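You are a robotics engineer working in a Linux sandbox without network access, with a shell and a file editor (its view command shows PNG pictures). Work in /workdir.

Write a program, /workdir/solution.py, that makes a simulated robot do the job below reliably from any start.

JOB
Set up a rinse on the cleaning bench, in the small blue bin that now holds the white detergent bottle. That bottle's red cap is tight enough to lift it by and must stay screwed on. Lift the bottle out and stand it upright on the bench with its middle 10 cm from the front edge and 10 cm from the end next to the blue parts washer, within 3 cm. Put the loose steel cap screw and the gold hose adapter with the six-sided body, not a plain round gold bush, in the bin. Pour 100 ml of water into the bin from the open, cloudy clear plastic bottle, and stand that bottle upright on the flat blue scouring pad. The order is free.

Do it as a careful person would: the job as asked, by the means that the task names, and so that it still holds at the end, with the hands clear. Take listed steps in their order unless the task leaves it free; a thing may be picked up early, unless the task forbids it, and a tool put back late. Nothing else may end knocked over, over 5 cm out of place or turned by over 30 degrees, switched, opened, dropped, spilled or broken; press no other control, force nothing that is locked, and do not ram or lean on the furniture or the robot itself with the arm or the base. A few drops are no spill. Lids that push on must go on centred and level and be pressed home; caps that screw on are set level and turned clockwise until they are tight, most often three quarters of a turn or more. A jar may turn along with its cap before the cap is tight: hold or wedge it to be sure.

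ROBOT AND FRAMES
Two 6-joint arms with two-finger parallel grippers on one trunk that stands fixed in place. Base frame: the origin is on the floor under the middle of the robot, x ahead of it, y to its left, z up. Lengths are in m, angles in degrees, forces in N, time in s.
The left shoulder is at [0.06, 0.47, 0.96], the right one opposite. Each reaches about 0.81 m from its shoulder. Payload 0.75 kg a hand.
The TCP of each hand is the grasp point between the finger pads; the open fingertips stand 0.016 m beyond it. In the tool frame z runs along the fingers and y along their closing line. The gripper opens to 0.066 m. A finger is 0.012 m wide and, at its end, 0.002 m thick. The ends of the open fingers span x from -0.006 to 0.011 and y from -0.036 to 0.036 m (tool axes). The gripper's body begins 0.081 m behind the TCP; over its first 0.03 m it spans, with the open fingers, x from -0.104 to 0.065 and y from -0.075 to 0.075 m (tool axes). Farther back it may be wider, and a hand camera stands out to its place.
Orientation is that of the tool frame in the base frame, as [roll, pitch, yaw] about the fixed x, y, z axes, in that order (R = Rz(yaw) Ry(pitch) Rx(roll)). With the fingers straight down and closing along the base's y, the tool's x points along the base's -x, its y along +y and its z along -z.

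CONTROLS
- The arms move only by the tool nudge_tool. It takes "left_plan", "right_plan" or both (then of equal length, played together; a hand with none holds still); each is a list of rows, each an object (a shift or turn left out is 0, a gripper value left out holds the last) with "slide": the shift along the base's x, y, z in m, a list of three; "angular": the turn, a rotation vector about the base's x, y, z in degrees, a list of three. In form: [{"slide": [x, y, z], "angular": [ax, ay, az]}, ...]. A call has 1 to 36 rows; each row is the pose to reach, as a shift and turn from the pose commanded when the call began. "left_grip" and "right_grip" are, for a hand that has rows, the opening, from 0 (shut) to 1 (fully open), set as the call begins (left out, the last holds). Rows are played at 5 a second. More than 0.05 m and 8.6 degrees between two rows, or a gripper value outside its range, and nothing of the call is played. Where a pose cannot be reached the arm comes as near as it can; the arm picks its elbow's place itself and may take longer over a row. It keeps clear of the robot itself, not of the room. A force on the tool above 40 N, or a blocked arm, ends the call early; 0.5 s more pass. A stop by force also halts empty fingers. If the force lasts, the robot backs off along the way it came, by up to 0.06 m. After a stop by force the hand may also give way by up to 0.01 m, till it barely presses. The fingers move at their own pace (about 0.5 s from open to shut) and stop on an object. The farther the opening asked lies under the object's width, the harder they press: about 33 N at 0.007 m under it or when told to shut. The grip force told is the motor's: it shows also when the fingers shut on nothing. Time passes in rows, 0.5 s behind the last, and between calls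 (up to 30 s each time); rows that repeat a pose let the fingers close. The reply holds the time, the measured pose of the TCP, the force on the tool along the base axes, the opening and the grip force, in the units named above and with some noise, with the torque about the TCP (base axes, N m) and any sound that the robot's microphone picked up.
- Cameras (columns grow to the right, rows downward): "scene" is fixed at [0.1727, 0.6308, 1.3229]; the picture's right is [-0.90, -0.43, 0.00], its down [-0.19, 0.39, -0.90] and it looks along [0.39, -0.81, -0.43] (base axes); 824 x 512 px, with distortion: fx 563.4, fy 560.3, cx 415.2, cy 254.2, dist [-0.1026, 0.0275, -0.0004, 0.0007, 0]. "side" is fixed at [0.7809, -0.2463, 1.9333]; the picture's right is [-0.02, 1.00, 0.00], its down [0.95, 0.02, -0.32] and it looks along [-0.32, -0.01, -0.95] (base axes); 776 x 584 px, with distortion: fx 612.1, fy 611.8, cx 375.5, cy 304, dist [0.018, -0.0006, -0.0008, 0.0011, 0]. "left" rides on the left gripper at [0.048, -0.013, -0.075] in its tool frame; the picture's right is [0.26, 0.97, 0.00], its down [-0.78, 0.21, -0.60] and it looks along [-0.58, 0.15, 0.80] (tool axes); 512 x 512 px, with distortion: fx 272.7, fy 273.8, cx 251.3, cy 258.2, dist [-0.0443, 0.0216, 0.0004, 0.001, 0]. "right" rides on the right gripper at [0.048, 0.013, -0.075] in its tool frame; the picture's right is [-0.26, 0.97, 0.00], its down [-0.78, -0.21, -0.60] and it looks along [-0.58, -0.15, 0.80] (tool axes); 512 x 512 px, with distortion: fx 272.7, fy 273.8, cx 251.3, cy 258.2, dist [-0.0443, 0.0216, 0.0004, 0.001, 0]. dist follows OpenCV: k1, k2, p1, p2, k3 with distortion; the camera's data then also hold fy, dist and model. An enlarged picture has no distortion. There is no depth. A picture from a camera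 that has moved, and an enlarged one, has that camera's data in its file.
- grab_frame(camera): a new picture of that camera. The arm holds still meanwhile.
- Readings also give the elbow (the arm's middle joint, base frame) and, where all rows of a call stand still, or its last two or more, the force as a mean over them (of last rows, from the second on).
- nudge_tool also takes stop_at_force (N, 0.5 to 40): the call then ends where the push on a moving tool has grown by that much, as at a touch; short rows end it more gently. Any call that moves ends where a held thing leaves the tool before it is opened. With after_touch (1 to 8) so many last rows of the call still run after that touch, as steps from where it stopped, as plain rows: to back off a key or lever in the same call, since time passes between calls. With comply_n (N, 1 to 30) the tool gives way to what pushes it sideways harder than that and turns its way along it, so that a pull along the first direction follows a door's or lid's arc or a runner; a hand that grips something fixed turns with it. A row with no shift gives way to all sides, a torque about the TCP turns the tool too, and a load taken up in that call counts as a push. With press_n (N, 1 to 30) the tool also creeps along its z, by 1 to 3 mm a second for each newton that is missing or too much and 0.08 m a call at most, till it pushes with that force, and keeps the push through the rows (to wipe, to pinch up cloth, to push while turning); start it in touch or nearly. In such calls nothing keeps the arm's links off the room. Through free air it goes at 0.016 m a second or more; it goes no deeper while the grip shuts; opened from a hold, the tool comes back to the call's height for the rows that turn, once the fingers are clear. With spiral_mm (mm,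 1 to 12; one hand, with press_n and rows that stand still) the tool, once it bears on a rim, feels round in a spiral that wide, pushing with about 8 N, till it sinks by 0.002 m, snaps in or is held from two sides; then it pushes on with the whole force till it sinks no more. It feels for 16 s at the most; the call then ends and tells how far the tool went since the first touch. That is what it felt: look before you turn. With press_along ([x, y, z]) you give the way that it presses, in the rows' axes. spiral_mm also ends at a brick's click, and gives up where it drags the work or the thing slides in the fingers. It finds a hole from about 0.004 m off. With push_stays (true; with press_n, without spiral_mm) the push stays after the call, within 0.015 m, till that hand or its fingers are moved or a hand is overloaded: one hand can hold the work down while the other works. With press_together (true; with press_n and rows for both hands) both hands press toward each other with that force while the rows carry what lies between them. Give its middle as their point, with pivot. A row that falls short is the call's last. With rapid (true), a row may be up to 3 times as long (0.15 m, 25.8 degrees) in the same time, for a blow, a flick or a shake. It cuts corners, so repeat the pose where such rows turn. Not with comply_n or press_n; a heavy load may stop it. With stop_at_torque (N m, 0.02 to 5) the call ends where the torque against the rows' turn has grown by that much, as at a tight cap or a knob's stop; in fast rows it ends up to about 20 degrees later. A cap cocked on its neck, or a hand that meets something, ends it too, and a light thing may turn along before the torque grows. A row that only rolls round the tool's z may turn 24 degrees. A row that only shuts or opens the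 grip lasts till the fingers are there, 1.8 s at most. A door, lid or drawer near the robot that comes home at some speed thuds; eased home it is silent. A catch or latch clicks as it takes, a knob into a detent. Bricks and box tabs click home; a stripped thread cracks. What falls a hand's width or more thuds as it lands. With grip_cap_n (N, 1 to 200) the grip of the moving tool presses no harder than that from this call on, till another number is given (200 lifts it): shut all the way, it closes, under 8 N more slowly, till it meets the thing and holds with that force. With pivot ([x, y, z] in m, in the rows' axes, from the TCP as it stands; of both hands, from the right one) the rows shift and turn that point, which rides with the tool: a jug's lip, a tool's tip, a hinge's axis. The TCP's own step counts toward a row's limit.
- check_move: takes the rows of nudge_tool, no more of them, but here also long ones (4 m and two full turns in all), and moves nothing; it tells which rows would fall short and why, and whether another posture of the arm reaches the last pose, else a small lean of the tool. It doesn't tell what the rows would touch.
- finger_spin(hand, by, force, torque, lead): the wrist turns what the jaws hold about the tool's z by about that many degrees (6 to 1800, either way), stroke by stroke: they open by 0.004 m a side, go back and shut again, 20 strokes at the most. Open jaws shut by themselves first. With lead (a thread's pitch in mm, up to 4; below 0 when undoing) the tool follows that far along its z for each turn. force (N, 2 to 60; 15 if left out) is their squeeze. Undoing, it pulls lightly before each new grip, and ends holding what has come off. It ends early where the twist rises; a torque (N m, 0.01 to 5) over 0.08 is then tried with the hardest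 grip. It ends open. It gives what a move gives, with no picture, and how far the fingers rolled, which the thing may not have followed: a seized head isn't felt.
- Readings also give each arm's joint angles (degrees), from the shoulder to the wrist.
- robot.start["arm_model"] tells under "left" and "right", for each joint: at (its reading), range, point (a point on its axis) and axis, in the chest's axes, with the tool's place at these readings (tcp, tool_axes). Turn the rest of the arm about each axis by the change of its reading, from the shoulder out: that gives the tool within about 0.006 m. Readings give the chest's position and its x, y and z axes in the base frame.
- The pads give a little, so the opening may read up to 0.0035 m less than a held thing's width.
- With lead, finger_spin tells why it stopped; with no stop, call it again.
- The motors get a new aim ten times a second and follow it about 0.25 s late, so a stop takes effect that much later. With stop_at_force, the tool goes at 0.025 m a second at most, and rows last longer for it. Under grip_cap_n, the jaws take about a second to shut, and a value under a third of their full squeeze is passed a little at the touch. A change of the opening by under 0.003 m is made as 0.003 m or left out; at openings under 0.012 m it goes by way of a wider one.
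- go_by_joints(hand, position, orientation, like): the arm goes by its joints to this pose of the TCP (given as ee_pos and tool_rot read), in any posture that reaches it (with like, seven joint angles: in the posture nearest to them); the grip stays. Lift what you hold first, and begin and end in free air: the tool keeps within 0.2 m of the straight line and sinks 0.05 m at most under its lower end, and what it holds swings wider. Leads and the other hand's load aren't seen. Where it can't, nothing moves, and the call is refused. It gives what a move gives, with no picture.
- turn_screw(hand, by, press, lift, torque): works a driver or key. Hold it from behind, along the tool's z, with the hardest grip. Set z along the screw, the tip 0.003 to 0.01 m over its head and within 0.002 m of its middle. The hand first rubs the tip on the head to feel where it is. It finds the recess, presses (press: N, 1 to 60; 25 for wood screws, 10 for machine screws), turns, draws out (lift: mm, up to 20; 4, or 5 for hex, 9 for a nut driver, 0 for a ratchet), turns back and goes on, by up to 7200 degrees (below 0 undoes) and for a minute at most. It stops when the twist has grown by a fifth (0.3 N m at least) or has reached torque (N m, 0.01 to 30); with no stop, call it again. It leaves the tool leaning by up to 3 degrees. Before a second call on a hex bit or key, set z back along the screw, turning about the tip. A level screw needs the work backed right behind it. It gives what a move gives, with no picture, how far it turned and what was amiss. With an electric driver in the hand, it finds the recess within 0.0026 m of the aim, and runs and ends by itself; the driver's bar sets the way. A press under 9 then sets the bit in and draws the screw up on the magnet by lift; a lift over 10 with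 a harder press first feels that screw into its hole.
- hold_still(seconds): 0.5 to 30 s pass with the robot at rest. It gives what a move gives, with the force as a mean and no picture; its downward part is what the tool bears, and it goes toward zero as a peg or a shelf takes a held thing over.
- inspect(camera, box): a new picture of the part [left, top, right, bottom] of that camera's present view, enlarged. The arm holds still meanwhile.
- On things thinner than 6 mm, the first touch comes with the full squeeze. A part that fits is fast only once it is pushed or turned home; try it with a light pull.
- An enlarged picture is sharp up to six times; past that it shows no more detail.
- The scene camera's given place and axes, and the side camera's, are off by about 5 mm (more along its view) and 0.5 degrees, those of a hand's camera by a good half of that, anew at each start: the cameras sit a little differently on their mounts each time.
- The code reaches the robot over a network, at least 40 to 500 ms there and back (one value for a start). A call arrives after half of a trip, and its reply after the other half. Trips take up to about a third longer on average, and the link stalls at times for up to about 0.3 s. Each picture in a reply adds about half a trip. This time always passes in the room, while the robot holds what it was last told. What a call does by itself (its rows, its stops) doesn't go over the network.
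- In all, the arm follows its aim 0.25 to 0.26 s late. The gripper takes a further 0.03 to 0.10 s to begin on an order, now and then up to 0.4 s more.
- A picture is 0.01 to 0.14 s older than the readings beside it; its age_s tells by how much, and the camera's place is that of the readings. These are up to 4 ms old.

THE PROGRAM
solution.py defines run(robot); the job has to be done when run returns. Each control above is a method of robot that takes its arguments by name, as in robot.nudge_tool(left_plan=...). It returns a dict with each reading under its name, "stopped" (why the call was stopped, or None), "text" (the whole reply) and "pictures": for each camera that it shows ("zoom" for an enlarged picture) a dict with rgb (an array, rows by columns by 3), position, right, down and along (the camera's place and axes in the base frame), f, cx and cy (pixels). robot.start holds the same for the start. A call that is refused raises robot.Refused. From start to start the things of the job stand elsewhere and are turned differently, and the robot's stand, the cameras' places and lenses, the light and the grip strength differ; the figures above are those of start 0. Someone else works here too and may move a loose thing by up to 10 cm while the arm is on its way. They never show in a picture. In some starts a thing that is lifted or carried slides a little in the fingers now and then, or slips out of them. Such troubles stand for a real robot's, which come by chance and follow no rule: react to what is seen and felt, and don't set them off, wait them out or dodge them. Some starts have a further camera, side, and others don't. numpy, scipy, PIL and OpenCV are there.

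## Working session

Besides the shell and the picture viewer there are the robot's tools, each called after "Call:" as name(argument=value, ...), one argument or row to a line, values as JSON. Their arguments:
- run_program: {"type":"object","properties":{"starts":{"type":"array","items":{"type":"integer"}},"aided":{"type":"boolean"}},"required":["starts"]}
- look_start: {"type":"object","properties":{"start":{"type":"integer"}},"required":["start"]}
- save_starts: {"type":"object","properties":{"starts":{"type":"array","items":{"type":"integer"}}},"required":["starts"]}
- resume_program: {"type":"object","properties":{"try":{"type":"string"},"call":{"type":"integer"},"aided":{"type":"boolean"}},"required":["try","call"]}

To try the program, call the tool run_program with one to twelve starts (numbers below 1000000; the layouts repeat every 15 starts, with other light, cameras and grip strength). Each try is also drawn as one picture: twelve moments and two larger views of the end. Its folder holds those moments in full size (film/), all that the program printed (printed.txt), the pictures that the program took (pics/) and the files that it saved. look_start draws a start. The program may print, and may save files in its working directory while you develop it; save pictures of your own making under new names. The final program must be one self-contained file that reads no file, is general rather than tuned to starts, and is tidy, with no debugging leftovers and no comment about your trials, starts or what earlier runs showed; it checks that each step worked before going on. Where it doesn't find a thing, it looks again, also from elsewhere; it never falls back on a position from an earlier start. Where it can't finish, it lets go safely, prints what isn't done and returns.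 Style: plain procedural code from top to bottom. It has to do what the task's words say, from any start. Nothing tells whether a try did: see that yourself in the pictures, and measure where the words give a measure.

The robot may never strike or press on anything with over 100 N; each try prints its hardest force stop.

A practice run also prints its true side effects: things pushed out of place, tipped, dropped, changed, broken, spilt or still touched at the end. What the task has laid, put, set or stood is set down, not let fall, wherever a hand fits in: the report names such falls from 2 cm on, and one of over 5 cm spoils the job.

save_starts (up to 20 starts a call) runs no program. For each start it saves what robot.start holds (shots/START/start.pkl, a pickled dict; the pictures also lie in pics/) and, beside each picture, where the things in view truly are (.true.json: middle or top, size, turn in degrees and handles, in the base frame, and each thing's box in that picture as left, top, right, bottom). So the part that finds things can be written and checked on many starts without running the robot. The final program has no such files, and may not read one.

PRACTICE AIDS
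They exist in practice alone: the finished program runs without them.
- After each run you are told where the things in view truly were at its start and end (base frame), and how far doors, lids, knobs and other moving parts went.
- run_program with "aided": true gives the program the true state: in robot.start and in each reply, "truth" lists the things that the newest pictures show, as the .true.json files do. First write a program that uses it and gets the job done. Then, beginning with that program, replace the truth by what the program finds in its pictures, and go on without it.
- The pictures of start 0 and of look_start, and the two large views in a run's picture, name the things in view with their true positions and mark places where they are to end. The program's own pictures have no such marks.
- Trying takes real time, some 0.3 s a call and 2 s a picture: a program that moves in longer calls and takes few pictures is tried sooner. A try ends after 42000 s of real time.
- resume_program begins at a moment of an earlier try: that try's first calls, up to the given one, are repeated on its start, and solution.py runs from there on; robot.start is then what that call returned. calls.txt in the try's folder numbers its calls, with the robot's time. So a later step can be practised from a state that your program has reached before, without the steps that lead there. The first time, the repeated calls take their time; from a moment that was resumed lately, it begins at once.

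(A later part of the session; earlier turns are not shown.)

```bash
cd /workdir; cat src/40_arm.py src/45_room.py src/50_move.py src/55_look.py
```

```text
# ------------------------------------------------------------------ arm geometry

SHOULDER = {"left": np.array([0.06, 0.47, 0.96]), "right": np.array([0.06, -0.47, 0.96])}
OTHER = {"left": "right", "right": "left"}
UPPER_ARM, FOREARM, HAND, ELBOW_OFFSET = 0.3059, 0.30, 0.20, 11.31


def aim(yaw, pitch, roll=0.0):
    """Tool axes for fingers that point to the yaw and so many degrees below level."""
    return Rotation.from_euler("ZYZ", [yaw, 90 + pitch, roll], degrees=True).as_matrix()


def bearing(hand, point):
    away = np.asarray(point)[..., :2] - SHOULDER[hand][:2]
    return np.degrees(np.arctan2(away[..., 1], away[..., 0]))


def level(yaw):
    return yawed(yaw)[:, 0]


def forearms(hand, wrists):
    """For each place of the wrist, the elbow, the forearm's axes and the angles of the joints up to the elbow."""
    arm = wrists - SHOULDER[hand]
    length = np.clip(np.linalg.norm(arm, axis=1), 0.05, UPPER_ARM + FOREARM - 1e-4)
    azimuth = np.arctan2(arm[:, 1], arm[:, 0])
    rise = np.arctan2(arm[:, 2], np.hypot(arm[:, 0], arm[:, 1]))
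    upper = rise + np.arccos((length ** 2 + UPPER_ARM ** 2 - FOREARM ** 2) / (2 * length * UPPER_ARM))
    lower = rise - np.arccos((length ** 2 + FOREARM ** 2 - UPPER_ARM ** 2) / (2 * length * FOREARM))
    elbows = SHOULDER[hand] + UPPER_ARM * np.c_[np.cos(upper) * np.cos(azimuth), np.cos(upper) * np.sin(azimuth), np.sin(upper)]
    lean = np.pi / 2 - upper - np.radians(ELBOW_OFFSET)
    frames = Rotation.from_euler("ZY", np.c_[azimuth, np.pi / 2 - lower]).as_matrix()
    return elbows, frames, np.c_[azimuth, lean, 0 * lean, np.pi / 2 - lower - lean]


def postures(hand, points, axes):
    """Elbows, wrists and joint angles for tool poses; the left arm's angles are counted like the right one's."""
    wrists = points - HAND * axes[:, :, 2]
    elbows, frames, joints = forearms(hand, wrists)
    local = frames.transpose(0, 2, 1) @ axes
    twist, roll = np.arctan2(local[:, 1, 2], local[:, 0, 2]), np.arctan2(local[:, 2, 1], -local[:, 2, 0])
    return elbows, wrists, np.degrees(np.c_[joints, twist, np.arccos(np.clip(local[:, 2, 2], -1, 1)), roll])


def stretch(hand, points, axes):
    """How far the wrist is from the shoulder."""
    return np.linalg.norm(points - HAND * axes[..., 2] - SHOULDER[hand], axis=-1)


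def unwound(hand, poses, steps):
    """The poses with further ones between them, at which the wrist's joints turn evenly."""
    _, wrists, joints = postures(hand, np.array([point for point, _ in poses]), np.array([axes for _, axes in poses]))
    shares = np.linspace(0, len(poses) - 1, (len(poses) - 1) * steps + 1)
    blend = np.array([np.interp(shares, np.arange(len(poses)), column) for column in np.c_[wrists, joints[:, 4:]].T]).T
    axes = forearms(hand, blend[:, :3])[1] @ Rotation.from_euler("ZYZ", blend[:, 3:], degrees=True).as_matrix()
    return list(zip(blend[:, :3] + HAND * axes[:, :, 2], axes))


def trace(hand, poses, stride, sweep):
    """Tool poses along straight lines through the poses, at most a stride (m) and a sweep (degrees) apart."""
    points, axes = [poses[0][0][None]], [poses[0][1][None]]
    for (start, start_axes), (end, end_axes) in zip(poses, poses[1:]):
        first, last = yawed(-bearing(hand, start)) @ start_axes, yawed(-bearing(hand, end)) @ end_axes
        change = Rotation.from_matrix(last @ first.T).as_rotvec()
        angle = np.degrees(np.linalg.norm(change)) + abs(bearing(hand, end) - bearing(hand, start))
        count = int(np.ceil(max(np.linalg.norm(end - start) / stride, angle / sweep, 1)))
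        share = np.arange(1, count + 1)[:, None] / count
        points.append(start + share * (end - start))
        axes.append(turn(np.radians(bearing(hand, points[-1]))[:, None] * UP) @ turn(share * change) @ first)
    return np.vstack(points), np.vstack(axes)


def joint_twists(model, angles):
    """The axes of an arm's six joints at these angles."""
    chain = np.array([[np.add(point, UP * 0.96), axis, np.zeros(3)] for point, axis in zip(model["point"], model["axis"])])
    amounts = np.radians(np.subtract(angles, model["at"]))
    twists = []
    for index in (0, 1, 3, 4, 5, 6):
        point, axis = twisted(chain[index, 0], chain[index, 1], chain[:index], amounts[:index])
        twists.append([point, axis, np.zeros(3)])
    return np.array(twists)


# ------------------------------------------------------------------ room for the arms

def block(low, high, origin, axes=np.eye(3), rounding=0.0):
    """An upright obstacle: middle, turn, half sizes and the radius of its upright edges."""
    low, high = np.array(low, float), np.array(high, float)
    return np.r_[origin + axes @ (low + high) / 2, np.radians(heading(axes)), (high - low) / 2, rounding]


def post(origin, radius, bottom, top):
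    return block([0, 0, bottom], [0, 0, top], origin, rounding=radius)


def blocks(thing):
    """The obstacles that a thing makes; with the bench come the bath and its bowl, the oven and the washer."""
    foot, axes = thing["foot"], thing["axes"]
    if thing["kind"] == "bench":
        return [block([0.05, -0.76, 0], [0.34, -0.45, 0.118], foot, axes), post(placed(thing, np.array([0.207, -0.6, 0])), 0.118, 0, 0.182),
                block([0.15, -1.3, 0], [0.65, -0.85, 0.43], foot, axes), block([-0.03, 0.13, -0.5], [0.8, 0.9, 0.14], foot, axes)]
    if thing["kind"] == "bin":
        return [block(np.multiply(low, [side, side, 1]), np.multiply(high, [side, side, 1]), foot, axes) for side in (1, -1)
                for low, high in (([0.07, -0.0625, 0], [0.085, 0.0625, 0.06]), ([-0.085, 0.048, 0], [0.085, 0.0625, 0.06]))]
    posts = {"detergent": [(0.036, 0.152), (0.023, 0.206)], "water bottle": [(0.04, 0.122), (0.029, 0.142)],
             "adapter": [(0.015, 0.038)], "screw": [(0.018, 0.018)], "pad": []}[thing["kind"]]
    return [post(foot, radius, 0, top) for radius, top in posts]


FINGER_BALLS, ARM_BALLS = 16, 37


def hand_balls(hand, opening):
    """The hand as balls in the tool frame (x, y, z, radius), the fingers first."""
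    fingers = [[0.004 + flare * back, side * (opening / 2 + 0.001 + 0.15 * back), 0.012 - back, 0.005 + 0.17 * back] for side in (1, -1)
               for back, flare in [(0.0, 0.0), (0.012, -0.06)] + list(itertools.product((0.028, 0.046, 0.064), (-0.2, 0.1)))]
    rail = [[x, y, -0.097, 0.02] for x in (-0.016, 0.016) for y in (-0.057, -0.028, 0.0, 0.028, 0.057)]
    mounts = [[0.048, 0.013 if hand == "right" else -0.013, -0.082, 0.021], [-0.08, 0, -0.105, 0.034], [-0.05, 0, -0.135, 0.025]]
    return np.array(fingers + rail + mounts + [[0, 0, z, 0.043] for z in (-0.13, -0.165, -0.2)])


def load_balls(kind):
    """A held thing as balls in its own frame."""
    if kind in ("adapter", "screw"):
        return np.array([[0, 0, 0.012, 0.018]])
    radius = SHAPES[kind]["radius"]
    sole = np.c_[ring(radius - 0.012, 0.012, 8), np.full(8, 0.012)]
    return np.vstack([sole, [[0, 0, z, radius] for z in np.linspace(0.04, 0.135 if kind == "detergent" else 0.1, 4)]])


def arm_balls(job, hand, points, axes, opening):
    """Middles and radii of the balls that make the hand, the forearm and, last, the load, for each tool pose."""
    elbows, wrists, _ = postures(hand, points, axes)
    local = hand_balls(hand, opening)
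    middles = [points[:, None] + local[:, :3] @ axes.transpose(0, 2, 1),
               wrists[:, None] + np.linspace(0.2, 1, 5)[:, None] * (elbows - wrists)[:, None]]
    radii = [local[:, 3], np.full(5, 0.04)]
    if hand in job["held"]:
        load = job["held"][hand]
        local = load_balls(load["kind"])
        middles.append(points[:, None] + placed(load, local[:, :3]) @ axes.transpose(0, 2, 1))
        radii.append(local[:, 3])
    return np.concatenate(middles, 1), np.concatenate(radii)


def present_balls(job, hand):
    point, axes = tool(job, hand)
    middles, radii = arm_balls(job, hand, point[None], axes[None], job["opening"][hand])
    return middles[0], radii


def obstacles(job, hand, ignore):
    ignore = list(ignore) + [load["kind"] for load in job["held"].values()]
    found = [item for kind, thing in job["map"]["things"].items() if kind not in ignore for item in blocks(thing)]
    middles, radii = present_balls(job, OTHER[hand])
    return found + [post(middle, radius + 0.01, -radius, radius) for middle, radius in zip(middles, radii) if radius > 0.0125]


def gaps(points, barriers):
    """How far each point is from the nearest obstacle; negative inside one."""
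    nearest = np.full(points.shape[:-1], FAR)
    for x, y, z, yaw, half_x, half_y, half_z, rounding in barriers:
        local = np.abs((points - [x, y, z]) @ turn(UP * yaw)) - np.abs([half_x, half_y, half_z])
        aside = np.hypot(np.maximum(local[..., 0], 0), np.maximum(local[..., 1], 0)) + np.minimum(local[..., :2].max(-1), 0) - rounding
        gap = np.hypot(np.maximum(aside, 0), np.maximum(local[..., 2], 0)) + np.minimum(np.maximum(aside, local[..., 2]), 0)
        nearest = np.minimum(nearest, gap)
    return nearest


def margins(job, hand, points, axes, ignore=(), opening=None):
    """For each tool pose, the room (m) to the nearest obstacle or to the arm's own limits."""
    middles, radii = arm_balls(job, hand, points, axes, opening or job["opening"][hand])
    over = (middles[..., 2] - radii)[:, FINGER_BALLS:ARM_BALLS].min(1) - BENCH
    room = np.minimum(over, (gaps(middles, obstacles(job, hand, ignore)) - radii).min(1))
    joints = postures(hand, points, axes)[2]
    limits = np.min([joints[:, 5] - 8, 116 - joints[:, 5], 170 - np.abs(joints[:, 3:]).max(1), 68 - joints[:, 1]], 0)
    return np.min([room, 0.003 * limits, 0.4 * (0.592 - stretch(hand, points, axes))], 0)


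def rate_paths(job, hand, paths, ignore=(), opening=None):
    """For each list of tool poses, the least room along it and a cost that grows with tightness and length."""
    traced = [trace(hand, path, 0.02, 8) if len(path) > 1 else (path[0][0][None], path[0][1][None]) for path in paths]
    room = margins(job, hand, np.vstack([points for points, _ in traced]), np.vstack([axes for _, axes in traced]), ignore, opening)
    parts = np.split(room, np.cumsum([len(points) for points, _ in traced])[:-1])
    return np.array([part.min() for part in parts]), np.array([(0.25 + np.maximum(1 - part / 0.035, 0) ** 2 * 4).sum() for part in parts])


def route(job, hand, start, goal, ignore=()):
    """Tool poses that lead to the goal with the most room, and the least room on that way. Bottles stay upright."""
    steady = hand in job["held"] and job["held"][hand]["kind"] in BOTTLES
    points, axes = trace(hand, [start, goal], FAR, 2)
    middle = (points[len(points) // 2], axes[len(points) // 2]) if steady else unwound(hand, [start, goal], 2)[1]
    paths = [[start, goal]]
    for height in max(start[0][2], goal[0][2]) + np.array([0.0, 0.04, 0.08, 0.13, 0.19]):
        over_start, over_goal = [(np.r_[point[:2], height], turned) for point, turned in (start, goal)]
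        paths += [[start, over_start, over_goal, goal], [start, over_start, goal], [start, over_goal, goal]]
        for shift in grid([-0.2, -0.2], [0.2, 0.2], 0.08):
            via = np.r_[middle[0][:2] + shift, height]
            paths.append([start, (via, yawed(bearing(hand, via) - bearing(hand, middle[0])) @ middle[1]), goal])
    if not steady:
        paths = [unwound(hand, path, 3) for path in paths]
    room, cost = rate_paths(job, hand, paths, ignore)
    best = np.argmin(cost - 1000 * np.minimum(room, 0.008))
    return paths[best][1:], room[best]


# ------------------------------------------------------------------ moving

def require(condition, trouble):
    if not condition:
        raise RuntimeError(trouble)


def place(job, kind):
    """A thing as the map has it."""
    require(kind in job["map"]["things"], f"the {kind} is not to be found")
    return job["map"]["things"][kind]


def reading(job, hand):
    return np.array(job["readings"][hand + "_ee_pos"]), Rotation.from_euler("xyz", job["readings"][hand + "_tool_rot"], degrees=True).as_matrix()


def arm_twists(job, hand, angles=None):
    return joint_twists(job["robot"].start["arm_model"][hand], job["readings"][hand + "_joint angles"] if angles is None else angles)


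def tool(job, hand):
    """Where the tool truly is: its reading, corrected by the joint errors in the map."""
    return twisted(*reading(job, hand), arm_twists(job, hand), job["map"]["errors"][SLOTS[hand + " arm"]])


def as_read(job, hand, pose):
    """What the tool reads when it is truly at the pose."""
    angles = postures(hand, pose[0][None], pose[1][None])[2][0] * np.resize([1 if hand == "right" else -1, 1], 7)
    return twisted(*pose, arm_twists(job, hand, angles), -job["map"]["errors"][SLOTS[hand + " arm"]])


def polar(hand, azimuth, reach, height, pitch):
    return np.r_[(SHOULDER[hand] + reach * level(azimuth))[:2], height], aim(azimuth, pitch)


def shifted(pose, shift):
    return pose[0] + shift, pose[1]


def note_reply(job, reply):
    """Keep the readings, and carry the held things along in the map."""
    job["readings"] = reply
    for hand, load in job["held"].items():
        point, axes = tool(job, hand)
        world = suppose(job["map"], load["kind"], point + axes @ load["foot"], axes @ load["axes"],
                        [0.004, 0.004, 2, 2], -axes @ load["foot"])
        job["map"] = hitched(world, load["kind"], arm_twists(job, hand), SLOTS[hand + " arm"])


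def holds(job, hand):
    least, most = GRIPS[job["held"][hand]["kind"]]["widths"]
    return least < job["readings"][hand + "_width"] < most


def sag(job, hand):
    """How far a loaded hand hangs below its command."""
    return max(job["command"][hand][0][2] - reading(job, hand)[0][2], 0.01) if hand in job["held"] else 0.0


def send(job, hand, waypoints, pace):
    """Lead the hand's command through the waypoints. Returns whether nothing stopped it.

    A stretched arm goes slowly, since its friction would pass for a push.
    """
    points, axes = trace(hand, [job["command"][hand]] + waypoints, 0.003 * pace, 0.6 * pace)
    speed = np.minimum(np.clip((0.6 - stretch(hand, points, axes)) / 0.08, 0.2 / pace, 1), 1)
    row = np.ceil(np.cumsum(0.1 / speed[1:]))
    ends = 1 + np.flatnonzero(np.diff(row, append=np.inf))
    points, axes = points[ends], axes[ends]
    for first in range(0, len(points), 36):
        (start, start_axes), lead = job["command"][hand], sag(job, hand)
        poses = list(zip(points[first:first + 36], axes[first:first + 36]))
        rows = [dict(slide=(point - start).tolist(), angular=Rotation.from_matrix(turned @ start_axes.T).as_rotvec(degrees=True).tolist())
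                for point, turned in poses]
        note_reply(job, job["robot"].nudge_tool(**{hand + "_plan": rows}))
        stopped = job["readings"]["stopped"] or np.linalg.norm(reading(job, hand)[0] - poses[-1][0]) > 0.085
        job["command"][hand] = shifted(reading(job, hand), lead * UP) if stopped else poses[-1]
        require(hand not in job["held"] or holds(job, hand), f"the {hand} hand has lost its load")
        if stopped:
            return False
    return True


def move(job, hand, poses, pace=1.0):
    """Move through true poses; a loaded arm is led as much higher as it sags now."""
    return send(job, hand, [shifted(as_read(job, hand, pose), sag(job, hand) * UP) for pose in poses], pace)


def nudge(job, hand, poses, pace=0.5):
    """Move by the differences to true poses, so that the arm keeps the lead that its friction needs."""
    (point, axes), (command, command_axes) = tool(job, hand), job["command"][hand]
    return send(job, hand, [(command + pose[0] - point, pose[1] @ axes.T @ command_axes) for pose in poses], pace)


def settle(job, hand, pose, slack):
    """Nudge until the tool is within the slack (m) of the pose, and half of it in height. Returns whether it got there."""
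    for tries in range(12):
        point, axes = tool(job, hand)
        miss = (pose[0] - point) / [slack, slack, slack / 2]
        askew = Rotation.from_matrix(axes @ pose[1].T).magnitude() > 0.035
        if np.abs(miss).max() < 1 + 0.06 * tries and not askew:
            return True
        if not nudge(job, hand, [(np.where(np.abs(miss) > 0.4, pose[0], point), pose[1] if askew or not tries else axes)]):
            break
    return False


def travel(job, hand, goal, pace=1.0, ignore=()):
    """Go to a pose round the obstacles."""
    start = tool(job, hand)
    poses, room = route(job, hand, start, goal, ignore)
    require(room > min(margins(job, hand, start[0][None], start[1][None], ignore)[0], 0) - 0.004, f"the {hand} hand finds no free way")
    require(move(job, hand, poses, pace), f"the {hand} arm was stopped on its way")


def set_fingers(job, hand, opening):
    """Open or shut the fingers where they are."""
    rows = [dict(slide=[0, 0, 0], angular=[0, 0, 0])] * 3
    note_reply(job, job["robot"].nudge_tool(**{hand + "_plan": rows, hand + "_grip": min(opening / OPEN, 1.0)}))
    if job["readings"]["stopped"]:
        job["command"][hand] = reading(job, hand)
    job["opening"][hand] = job["readings"][hand + "_width"]


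def rest(job, hand):
    """Bring an empty hand out of the way, open."""
    require(hand not in job["held"], f"the {hand} hand is not free")
    pose = polar(hand, *REST[hand])
    if np.linalg.norm(tool(job, hand)[0] - pose[0]) > 0.05:
        travel(job, hand, pose)
    if job["opening"][hand] < OPEN - 0.003:
        set_fingers(job, hand, OPEN)


# ------------------------------------------------------------------ looking

# Poses of the hands: azimuth and reach from the shoulder, height and pitch.
REST = {"left": (-75, 0.27, 1.17, 70), "right": (25, 0.27, 1.17, 70)}
SURVEY = {"right": [(45, 0.36, 1.17, 65), (55, 0.45, 1.12, 70), (45, 0.45, 1.11, 80)],
          "left": [(-45, 0.32, 1.17, 60), (-48, 0.28, 1.12, 85), (-45, 0.42, 1.12, 55)]}
SIDESTEPS = [(0, 0, 0, 0), (-9, 0.05, 0, -4), (8, -0.03, 0, 0)]


def photograph(job, camera, box=None):
    reply = job["robot"].grab_frame(camera=camera) if box is None else job["robot"].inspect(camera=camera, box=box)
    picture = reply["pictures"][camera if box is None else "zoom"]
    if camera == "scene":
        return fixed_view(picture)
    view = hand_view(picture, camera, reading(job, camera), arm_twists(job, camera),
                     job["readings"][camera + "_joint angles"], job["opening"][camera])
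    now, (middles, radii) = corrected(job["map"], view), present_balls(job, OTHER[camera])
    for middle, radius in zip(middles[:ARM_BALLS], radii):
        if faces(now, middle):
            paint(now, view["free"], middle + radius * grid([-1.6] * 3, [1.6] * 3, 2), 0.0, 0.01)
    return view


def look(job, camera, view=None):
    """Take a picture, unless one is given, and bring the map up to date. Returns the things that it confirms."""
    view = job["view"] = view or photograph(job, camera)
    job["map"], confirmed, missed = track(job["map"], view, [load["kind"] for load in job["held"].values()])
    for kind in [kind for kind in missed if kind in COLOURED and camera != "scene"]:
        foot = place(job, kind)["foot"]
        trial, score = search(forget(job["map"], kind), [view], kind, foot[:2] - 0.13, foot[:2] + 0.13, foot[2])
        if score > 0.55:
            job["map"] = trial
            confirmed.append(kind)
    load = job["held"].get(camera)
    if load and load["kind"] in confirmed:
        (point, axes), thing = tool(job, camera), place(job, load["kind"])
        load.update(foot=(thing["foot"] - point) @ axes, axes=axes.T @ thing["axes"])
    return confirmed


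def lose(job, kind):
    """Take a thing off the map, so that it has to be found again."""
    job["map"] = forget(job["map"], kind)


def tour(job, hand):
    """Pictures of the bench from a hand's camera at several places, which differ from one survey to the next."""
    views = []
    for spot in np.add(SURVEY[hand], SIDESTEPS[job["surveys"] % len(SIDESTEPS)]):
        require(move(job, hand, [polar(hand, *spot)]), f"the {hand} arm was stopped on its way")
        views.append(photograph(job, hand))
    move(job, hand, [polar(hand, *REST[hand])])
    return views


def survey(job):
    """Find the things that are missing in the map, with both hands' cameras."""
    start, views = job["robot"].start, []
    for hand in ("right", "left"):
        views += tour(job, hand)
        if not job["surveys"]:
            first = reading(dict(readings=start), hand)
            view = hand_view(start["pictures"][hand], hand, first, arm_twists(job, hand), start[hand + "_joint angles"], OPEN)
            job["map"] = fit_mount(job["map"], view, first, [seen["rgb"] for seen in views[-3:]] + [view["rgb"]])
    job["surveys"] += 1
    job["map"] = build_map(job["map"], views, job["stowed"])
    look(job, "scene")


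def review(job):
    """Look the bench over again, and forget the things that are no longer where the map has them."""
    confirmed = [kind for hand in SHOULDER for view in tour(job, hand) for kind in look(job, hand, view)]
    for kind in set(job["map"]["things"]) - {"bench", *confirmed}:
        lose(job, kind)


def locate(job, kinds):
    """Survey the bench till these things, and those that the arms could knock over, are in the map."""
    for _ in SIDESTEPS:
        if not {"bench", *BOTTLES, *kinds} <= set(job["map"]["things"]):
            for hand in SHOULDER:
                rest(job, hand)
            survey(job)
    for kind in ["bench", *kinds]:
        place(job, kind)


def outlooks(job, hand, target, kind):
    """Poses from which a hand's camera looks down aslant on a spot of a thing, the best first."""
    ways = np.array(list(itertools.product(bearing(hand, target) + np.arange(-60, 61, 10), (20, 26, 32), (0.3, 0.34, 0.38, 0.42))))
    axes = np.array([aim(yaw, slope + 20) for yaw, slope, _ in ways])
    eyes = np.array([target - aim(yaw, slope)[:, 2] * far for yaw, slope, far in ways])
    points = eyes - axes @ [0.048, 0, -0.075]
    sight = gaps(target + np.linspace(0.25, 0.9, 25)[:, None] * (eyes - target)[:, None], obstacles(job, hand, [kind])).min(1)
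    room = np.minimum(margins(job, hand, points, axes), sight - 0.02)
    merit = np.minimum(room, 0.035) - 0.0001 * np.abs(ways[:, 0] - bearing(hand, target)) - 0.0006 * np.abs(ways[:, 1] - 25)
    return [(points[index], axes[index]) for index in np.argsort(-merit) if room[index] > 0.005]
```

```bash
cd /workdir; cat src/60_handle.py src/70_steps.py
```

```text
# ------------------------------------------------------------------ taking and setting down

# How a thing is taken: the height on it and what steep fingers add to that, the depth in the fingers, the opening
# that goes round it, the openings between which it is held, and the hand's yaws, pitches and rolls, the best first.
GRIPS = {"detergent": dict(height=0.1945, slope=0.0, depth=-0.002, opening=OPEN, widths=(0.033, 0.044),
                           ways=(range(-60, 61, 10), (25, 15, 35, 45), (180, 0))),
         "water bottle": dict(height=0.1288, slope=0.01, depth=0.007, opening=OPEN, widths=(0.047, 0.061),
                              ways=(range(-60, 61, 10), (30, 22, 40, 50), (180, 0))),
         "adapter": dict(height=0.02, slope=0.0, depth=0.01, opening=0.046, widths=(0.012, 0.033),
                         ways=(range(-60, 61, 20), (80, 90, 70, 60, 50, 40), range(0, 360, 15))),
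         "screw": dict(height=0.008, slope=0.0, depth=0.0105, opening=0.036, widths=(0.005, 0.021),
                       ways=(range(-60, 61, 20), (80, 90, 70, 60, 50), range(0, 360, 15)))}


def grip_pose(thing, axes):
    grip = GRIPS[thing["kind"]]
    height = grip["height"] + 0.004 * abs(axes[2, 0]) + 0.012 * abs(axes[2, 1]) + grip["slope"] * abs(axes[2, 2])
    return thing["foot"] + UP * height - axes @ [0.003, 0, grip["depth"]], axes


def backed(pose, gap):
    """The pose, drawn back and up by the gap."""
    return shifted(pose, gap * unit(0.25 * UP - pose[1][:, 2]))


def lifted(kind, pose, gap):
    """The pose after lifting a thing: a bottle goes straight up."""
    return shifted(pose, gap * UP) if kind in BOTTLES else backed(pose, gap)


def upright(axes):
    return Rotation.align_vectors([UP], [axes[:, 2]])[0].as_matrix() @ axes


def tilt(axes):
    return np.degrees(np.arccos(np.clip(axes[2, 2], -1, 1)))


def holding(job, hand, foot, axes):
    """The tool pose that brings the hand's load to this foot and these axes."""
    load = job["held"][hand]
    turned = axes @ load["axes"].T
    return foot - turned @ load["foot"], turned


def roomiest(room, costs):
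    """Of several choices, the index of the best one and its room; room counts for more than the costs."""
    best = int(np.argmin(np.array(costs) - 100 * np.minimum(room, 0.015) - 15 * np.minimum(room, 0.04)))
    return best, room[best]


def grasps(job, hand, thing, ways):
    """The ways in which a hand could take a thing: the tool's axes, the family, the room and the cost of each.

    A hand that carries a bottle keeps its pitch and its roll and, with its camera on top, the side
    to which its wrist is bent: that is the family.
    """
    kind, found, paths = thing["kind"], [], []
    for yaw, pitch, roll in itertools.product(*ways):
        axes = aim(bearing(hand, thing["foot"]) + yaw, pitch, roll)
        askew = abs(axes[:, 1] @ thing["axes"][:, 0]) if kind == "screw" else 0.0
        if abs(axes[2, 1]) < 0.3 and askew < 0.25 and (pitch < 90 or yaw == 0):
            start = grip_pose(thing, axes)
            paths.append([backed(start, 0.1), start, lifted(kind, start, 0.08)])
            cost = 0.004 * abs(pitch - ways[1][0]) + 0.001 * abs(yaw) + askew + abs(axes[2, 1]) + 0.1 * (kind in BOTTLES and not roll)
            found.append((axes, pitch + np.sign(yaw) * roll * (kind in BOTTLES), cost))
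    axes, families, costs = map(np.array, zip(*found))
    return axes, families, rate_paths(job, hand, paths, [kind], GRIPS[kind]["opening"])[0], costs


def best_grasp(job, hand, thing, goal=None, ways=None):
    """The tool's axes with which a hand best takes a thing, and stands it at the goal, and the room that it has then."""
    ways = ways or GRIPS[thing["kind"]]["ways"]
    axes, families, room, costs = grasps(job, hand, thing, ways)
    if goal is not None:
        _, families_there, room_there, _ = grasps(job, hand, dict(thing, foot=goal), ways)
        room = np.minimum(room, [room_there[families_there == family].max(initial=-1) for family in families])
    best, room = roomiest(room, costs)
    return axes[best], room


def approach(job, hand, kind, axes):
    """Bring the open fingers round a thing in stages, with a look at each."""
    first = place(job, kind)["foot"]
    travel(job, hand, backed(grip_pose(place(job, kind), axes), 0.12))
    set_fingers(job, hand, GRIPS[kind]["opening"])
    for before, gap in ((0.12, 0.075), (0.075, 0.04), (0.04, 0.0), (0.0, 0.0)):
        if kind not in look(job, hand) and before:
            lose(job, kind)
        require(np.linalg.norm(place(job, kind)["foot"] - first) < 0.025, f"the {kind} has been moved")
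        require(settle(job, hand, backed(grip_pose(place(job, kind), axes), gap), 0.003 + gap * gap), f"the fingers do not get to the {kind}")


def take(job, hand, kind, grasp):
    """Pick a thing up, clear of the bin's rim; the grasp is the tool's axes and the room for them."""
    axes, room = grasp
    require(room > -0.004 and hand not in job["held"], f"the {hand} hand has no way to take the {kind}")
    rest(job, OTHER[hand])
    approach(job, hand, kind, axes)
    (point, axes), thing = tool(job, hand), place(job, kind)
    stance = yawed(heading(axes[:, ::-1])) if kind in BOTTLES else thing["axes"]
    job["held"][hand] = dict(kind=kind, foot=(thing["foot"] - point) @ axes * [1, 0, 1], axes=axes.T @ stance)
    set_fingers(job, hand, 0.0)
    set_fingers(job, hand, 0.0)
    require(holds(job, hand), f"the fingers have missed the {kind}")
    for _ in range(6):
        missing = BENCH + (0.075 if kind == "detergent" else 0.05) - place(job, kind)["foot"][2]
        if missing > 0:
            nudge(job, hand, [lifted(kind, tool(job, hand), missing + 0.012)], 0.4)
    look(job, hand)


def lower(job, hand, goal):
    """Sink the load step by step, steering it upright and over the goal, till it bears on what is there.

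    goal gives the spot from the map, which each look improves.
    """
    kind, stuck = job["held"][hand]["kind"], 0
    for _ in range(20):
        if place(job, kind)["foot"][2] - goal(job)[2] > 0.012:
            look(job, hand)
        thing, before = place(job, kind), tool(job, hand)
        above = thing["foot"][2] - goal(job)[2]
        if above > 0.025:
            aside = np.linalg.norm((thing["foot"] - goal(job))[:2])
            nudge(job, hand, [holding(job, hand, goal(job) + min(0.55 * above + aside, above) * UP, upright(thing["axes"]))], 0.3)
        else:
            nudge(job, hand, [shifted(before, -max(0.5 * above, 0.005) * UP)], 0.1)
        stuck = stuck + 1 if before[0][2] - tool(job, hand)[0][2] < 0.0015 else 0
        if above < -0.002 or (stuck and above < 0.005) or (stuck > 2 and above < 0.025):
            return
    raise RuntimeError(f"the {kind} does not come down")


def release(job, hand, height):
    """Open the fingers, note that the load now stands at this height, and draw the hand away."""
    thing = place(job, job["held"].pop(hand)["kind"])
    set_fingers(job, hand, job["opening"][hand] + (0.03 if thing["kind"] in BOTTLES else 0.014))
    job["map"] = suppose(job["map"], thing["kind"], np.r_[thing["foot"][:2], height], upright(thing["axes"]), [0.006, 0.001, 0.2, 10])
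    withdraw(job, hand, [thing["kind"]])


def withdraw(job, hand, ignore):
    start = tool(job, hand)
    paths = [[start, shifted(start, unit(rise * UP - start[1][:, 2]) * 0.1)] for rise in (0.3, 0.7, 1.5, 5.0)]
    nudge(job, hand, paths[int(np.argmin(rate_paths(job, hand, paths, ignore)[1]))][1:], 0.6)


def best_stance(job, hand, foot):
    """The tool pose with which a hand best stands its load on a spot, and the room that it has then."""
    thing = place(job, job["held"][hand]["kind"])
    turns = np.arange(-120, 121, 5)
    ends = [holding(job, hand, foot, yawed(bearing(hand, foot) - bearing(hand, thing["foot"]) + yaw) @ upright(thing["axes"])) for yaw in turns]
    coming = rate_paths(job, hand, [[shifted(end, 0.05 * UP), end] for end in ends])[0]
    going = rate_paths(dict(job, held={}), hand, [[end, backed(end, 0.09)] for end in ends], [thing["kind"]])[0]
    rolls = postures(hand, *map(np.array, zip(tool(job, hand), *ends)))[2][:, 6]
    unwinding = (rolls[1:] * rolls[0] < 0) & (thing["kind"] in BOTTLES) & (tool(job, hand)[1][2, 0] > 0)
    best, room = roomiest(np.minimum(coming, going) - unwinding, 0.001 * np.abs(turns))
    return ends[best], room


def set_down(job, hand, goal):
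    """Stand the load on the spot that goal gives from the map, and see that it is there."""
    kind = job["held"][hand]["kind"]
    for _ in range(3):
        spot = goal(job)
        pose, room = best_stance(job, hand, spot)
        require(room > -0.004, f"the {hand} hand has no room to set the {kind} down")
        travel(job, hand, shifted(pose, 0.05 * UP), 0.6)
        look(job, hand)
        if np.linalg.norm(goal(job) - spot) < 0.02:
            break
    lower(job, hand, goal)
    release(job, hand, goal(job)[2])
    if kind not in look(job, hand):
        lose(job, kind)
    require(stands_at(job, kind, goal), f"the {kind} does not stand at its place")


def stands_at(job, kind, goal):
    return kind in job["map"]["things"] and np.linalg.norm(place(job, kind)["foot"] - goal(job)) < 0.018


def free_spots(job, kind):
    """Spots on the bare bench where a thing can stand."""
    spots = placed(place(job, "bench"), grid([0.04, -0.4, 0], [0.29, -0.05, 0], 0.035))
    barriers = [item for thing in others(job["map"], kind) for item in blocks(thing)]
    barriers += [block([-0.08, -0.055, 0], [0.08, 0.055, 0.02], thing["foot"], thing["axes"])
                 for thing in others(job["map"], kind) if thing["kind"] in ("bin", "pad")]
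    return spots[gaps(spots + 0.01 * UP, barriers) > SHAPES[kind]["radius"] + 0.025]


def shared_spot(job, kind, rooms):
    """A free spot for a thing, with the most room by each of the functions in rooms."""
    spots = free_spots(job, kind)
    require(len(spots), f"there is no free spot for the {kind}")
    merits = [min(0.025, *[room(spot) for room in rooms]) - 0.02 * np.linalg.norm(spot - place(job, kind)["foot"]) for spot in spots]
    return spots[int(np.argmax(merits))]


def fetch(job, hand, kind, grasp):
    """Take a thing with a hand; where that has no room, the other hand first moves it. grasp plans for a thing at some place."""
    other, thing = OTHER[hand], place(job, kind)
    rest(job, other)
    if grasp(thing)[1] < 0.004 and best_grasp(job, other, thing)[1] > 0.004:
        rest(job, hand)
        spot = shared_spot(job, kind, [lambda spot: grasp(dict(thing, foot=spot))[1], lambda spot: best_grasp(job, other, thing, spot)[1]])
        take(job, other, kind, best_grasp(job, other, thing, spot))
        set_down(job, other, lambda job: spot)
        rest(job, other)
    take(job, hand, kind, grasp(place(job, kind)))


def let_go(job, hand, tries):
    """Leave a hand empty and out of the way; after some tries it sets its load down right where it is."""
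    if hand in job["held"] and holds(job, hand):
        kind = job["held"][hand]["kind"]
        if tries < 3:
            spot = shared_spot(job, kind, [lambda spot: best_stance(job, hand, spot)[1]])
            set_down(job, hand, lambda job: spot)
        else:
            spot = np.r_[place(job, kind)["foot"][:2], BENCH]
            lower(job, hand, lambda job: spot)
            release(job, hand, BENCH)
    elif hand in job["held"]:
        lose(job, job["held"].pop(hand)["kind"])
        set_fingers(job, hand, job["opening"][hand] + 0.015)
    here = [[tool(job, hand)]]
    if rate_paths(job, hand, here)[0][0] < min(rate_paths(job, hand, here, GRIPS)[0][0], 0.01):
        withdraw(job, hand, GRIPS)
    rest(job, hand)


def clear_hands(job):
    """Bring both hands to rest, the empty one first."""
    for hand in sorted(SHOULDER, key=lambda hand: hand in job["held"]):
        for tries in range(5):
            try:
                let_go(job, hand, tries)
                break
            except (RuntimeError, job["robot"].Refused):
                continue


# ------------------------------------------------------------------ the detergent bottle

def detergent_goal(job):
    return placed(place(job, "bench"), np.array([0.1, -0.1, 0.0]))


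def detergent_stands(job):
    return "bench" in job["map"]["things"] and stands_at(job, "detergent", detergent_goal)


def require_free_bin(job):
    gap = np.linalg.norm(place(job, "detergent")["foot"] - place(job, "bin")["foot"])
    require(gap > 0.07, "the detergent bottle is still in the bin")


def stand_detergent(job):
    locate(job, ["detergent"])
    if detergent_stands(job):
        return
    thing, goal = place(job, "detergent"), detergent_goal(job)
    hand = max(SHOULDER, key=lambda hand: min(best_grasp(job, hand, thing, goal)[1], 0.015 + 0.001 * (hand == "right")))
    take(job, hand, "detergent", best_grasp(job, hand, thing, goal))
    set_down(job, hand, detergent_goal)


# ------------------------------------------------------------------ the screw and the adapter

def best_drop(job, hand):
    """The tool pose that best brings a small part down to the bin's floor, beside what lies there, and its room."""
    tub, load, paths, costs = place(job, "bin"), job["held"][hand], [], []
    body = np.vstack([placed(load, points) for points, _ in SHAPES[load["kind"]]["solids"]])
    tips = np.vstack([finger(side, job["opening"][hand] + 0.014, 0.01) for side in (1, -1)])
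    ways = itertools.product((-0.035, -0.02, 0.0, 0.02, 0.035), (-30, -15, 0, 15, 30), (90, 80, 70, 60, 50), range(0, 360, 30), (0.003, 0.011))
    for along, yaw, pitch, roll, clear in [way for way in ways if abs(way[1]) <= 1.5 * (90 - way[2])]:
        spot, axes = placed(tub, np.array([along, 0, BIN_FLOOR])), aim(bearing(hand, tub["foot"]) + yaw, pitch, roll)
        turned = body @ axes.T
        lowest = min(turned[:, 2].min(), (tips @ axes.T)[:, 2].min())
        fall = turned[:, 2].mean() - lowest + clear - np.ptp(body @ load["axes"], axis=0)[2] / 2
        end = (spot + np.r_[-turned[:, :2].mean(0), clear - lowest], axes)
        paths.append([backed(end, 0.1), end])
        crowding = sum(max(0.055 - np.linalg.norm(placed(tub, earlier) - spot), 0) for earlier in job["stowed"].values())
        costs.append(0.002 * tilt(axes @ load["axes"]) + (fall / 0.02) ** 2 + 40 * crowding)
    best, room = roomiest(rate_paths(job, hand, paths, opening=job["opening"][hand] + 0.014)[0], costs)
    return paths[best][1], room


def foreign_area(job, spot):
    """The area (mm2) round a spot of the bin's floor that is not blue in the last picture."""
    tub, view = place(job, "bin"), corrected(job["map"], job["view"])
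    floor = placed(tub, grid([-0.064, -0.042, 0.01], [0.064, 0.042, 0.01], 0.001))
    pixels = project(view, floor)[None]
    blueness, free = sample(blurred(view, 1.0), pixels)[0] @ BLUE, sample(view["free"], pixels)[0] > 0
    near = np.linalg.norm((floor - spot)[:, :2], axis=1) < 0.035
    return int(np.sum(free & near & (blueness < 0.6 * np.median(blueness[free])))) if free.any() else 0


def stow(job, kind):
    """Put a small part in the bin."""
    hand = "right"
    locate(job, [kind, "bin"])
    require_free_bin(job)
    fetch(job, hand, kind, lambda thing: best_grasp(job, hand, thing))
    for gap in (0.1, 0.1, 0.045, 0.0):
        if gap == 0.1:
            pose, room = best_drop(job, hand)
            require(room > -0.004, "there is no room in the bin")
            planned = place(job, "bin")["foot"]
            travel(job, hand, backed(pose, gap), 0.8)
        else:
            require(settle(job, hand, backed(shifted(pose, place(job, "bin")["foot"] - planned), gap), 0.005) or not gap, "the hand does not get into the bin")
        if gap and "bin" not in look(job, hand) and gap == 0.1:
            lose(job, "bin")
    spot = place(job, kind)["foot"]
    require(spot[2] < BENCH + 0.035, "the hand does not get into the bin")
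    release(job, hand, BENCH + BIN_FLOOR)
    lose(job, kind)
    look(job, hand)
    require(foreign_area(job, spot) > 120, f"the {kind} is not to be seen in the bin")
    job["stowed"][kind] = (spot - place(job, "bin")["foot"]) @ place(job, "bin")["axes"]
```

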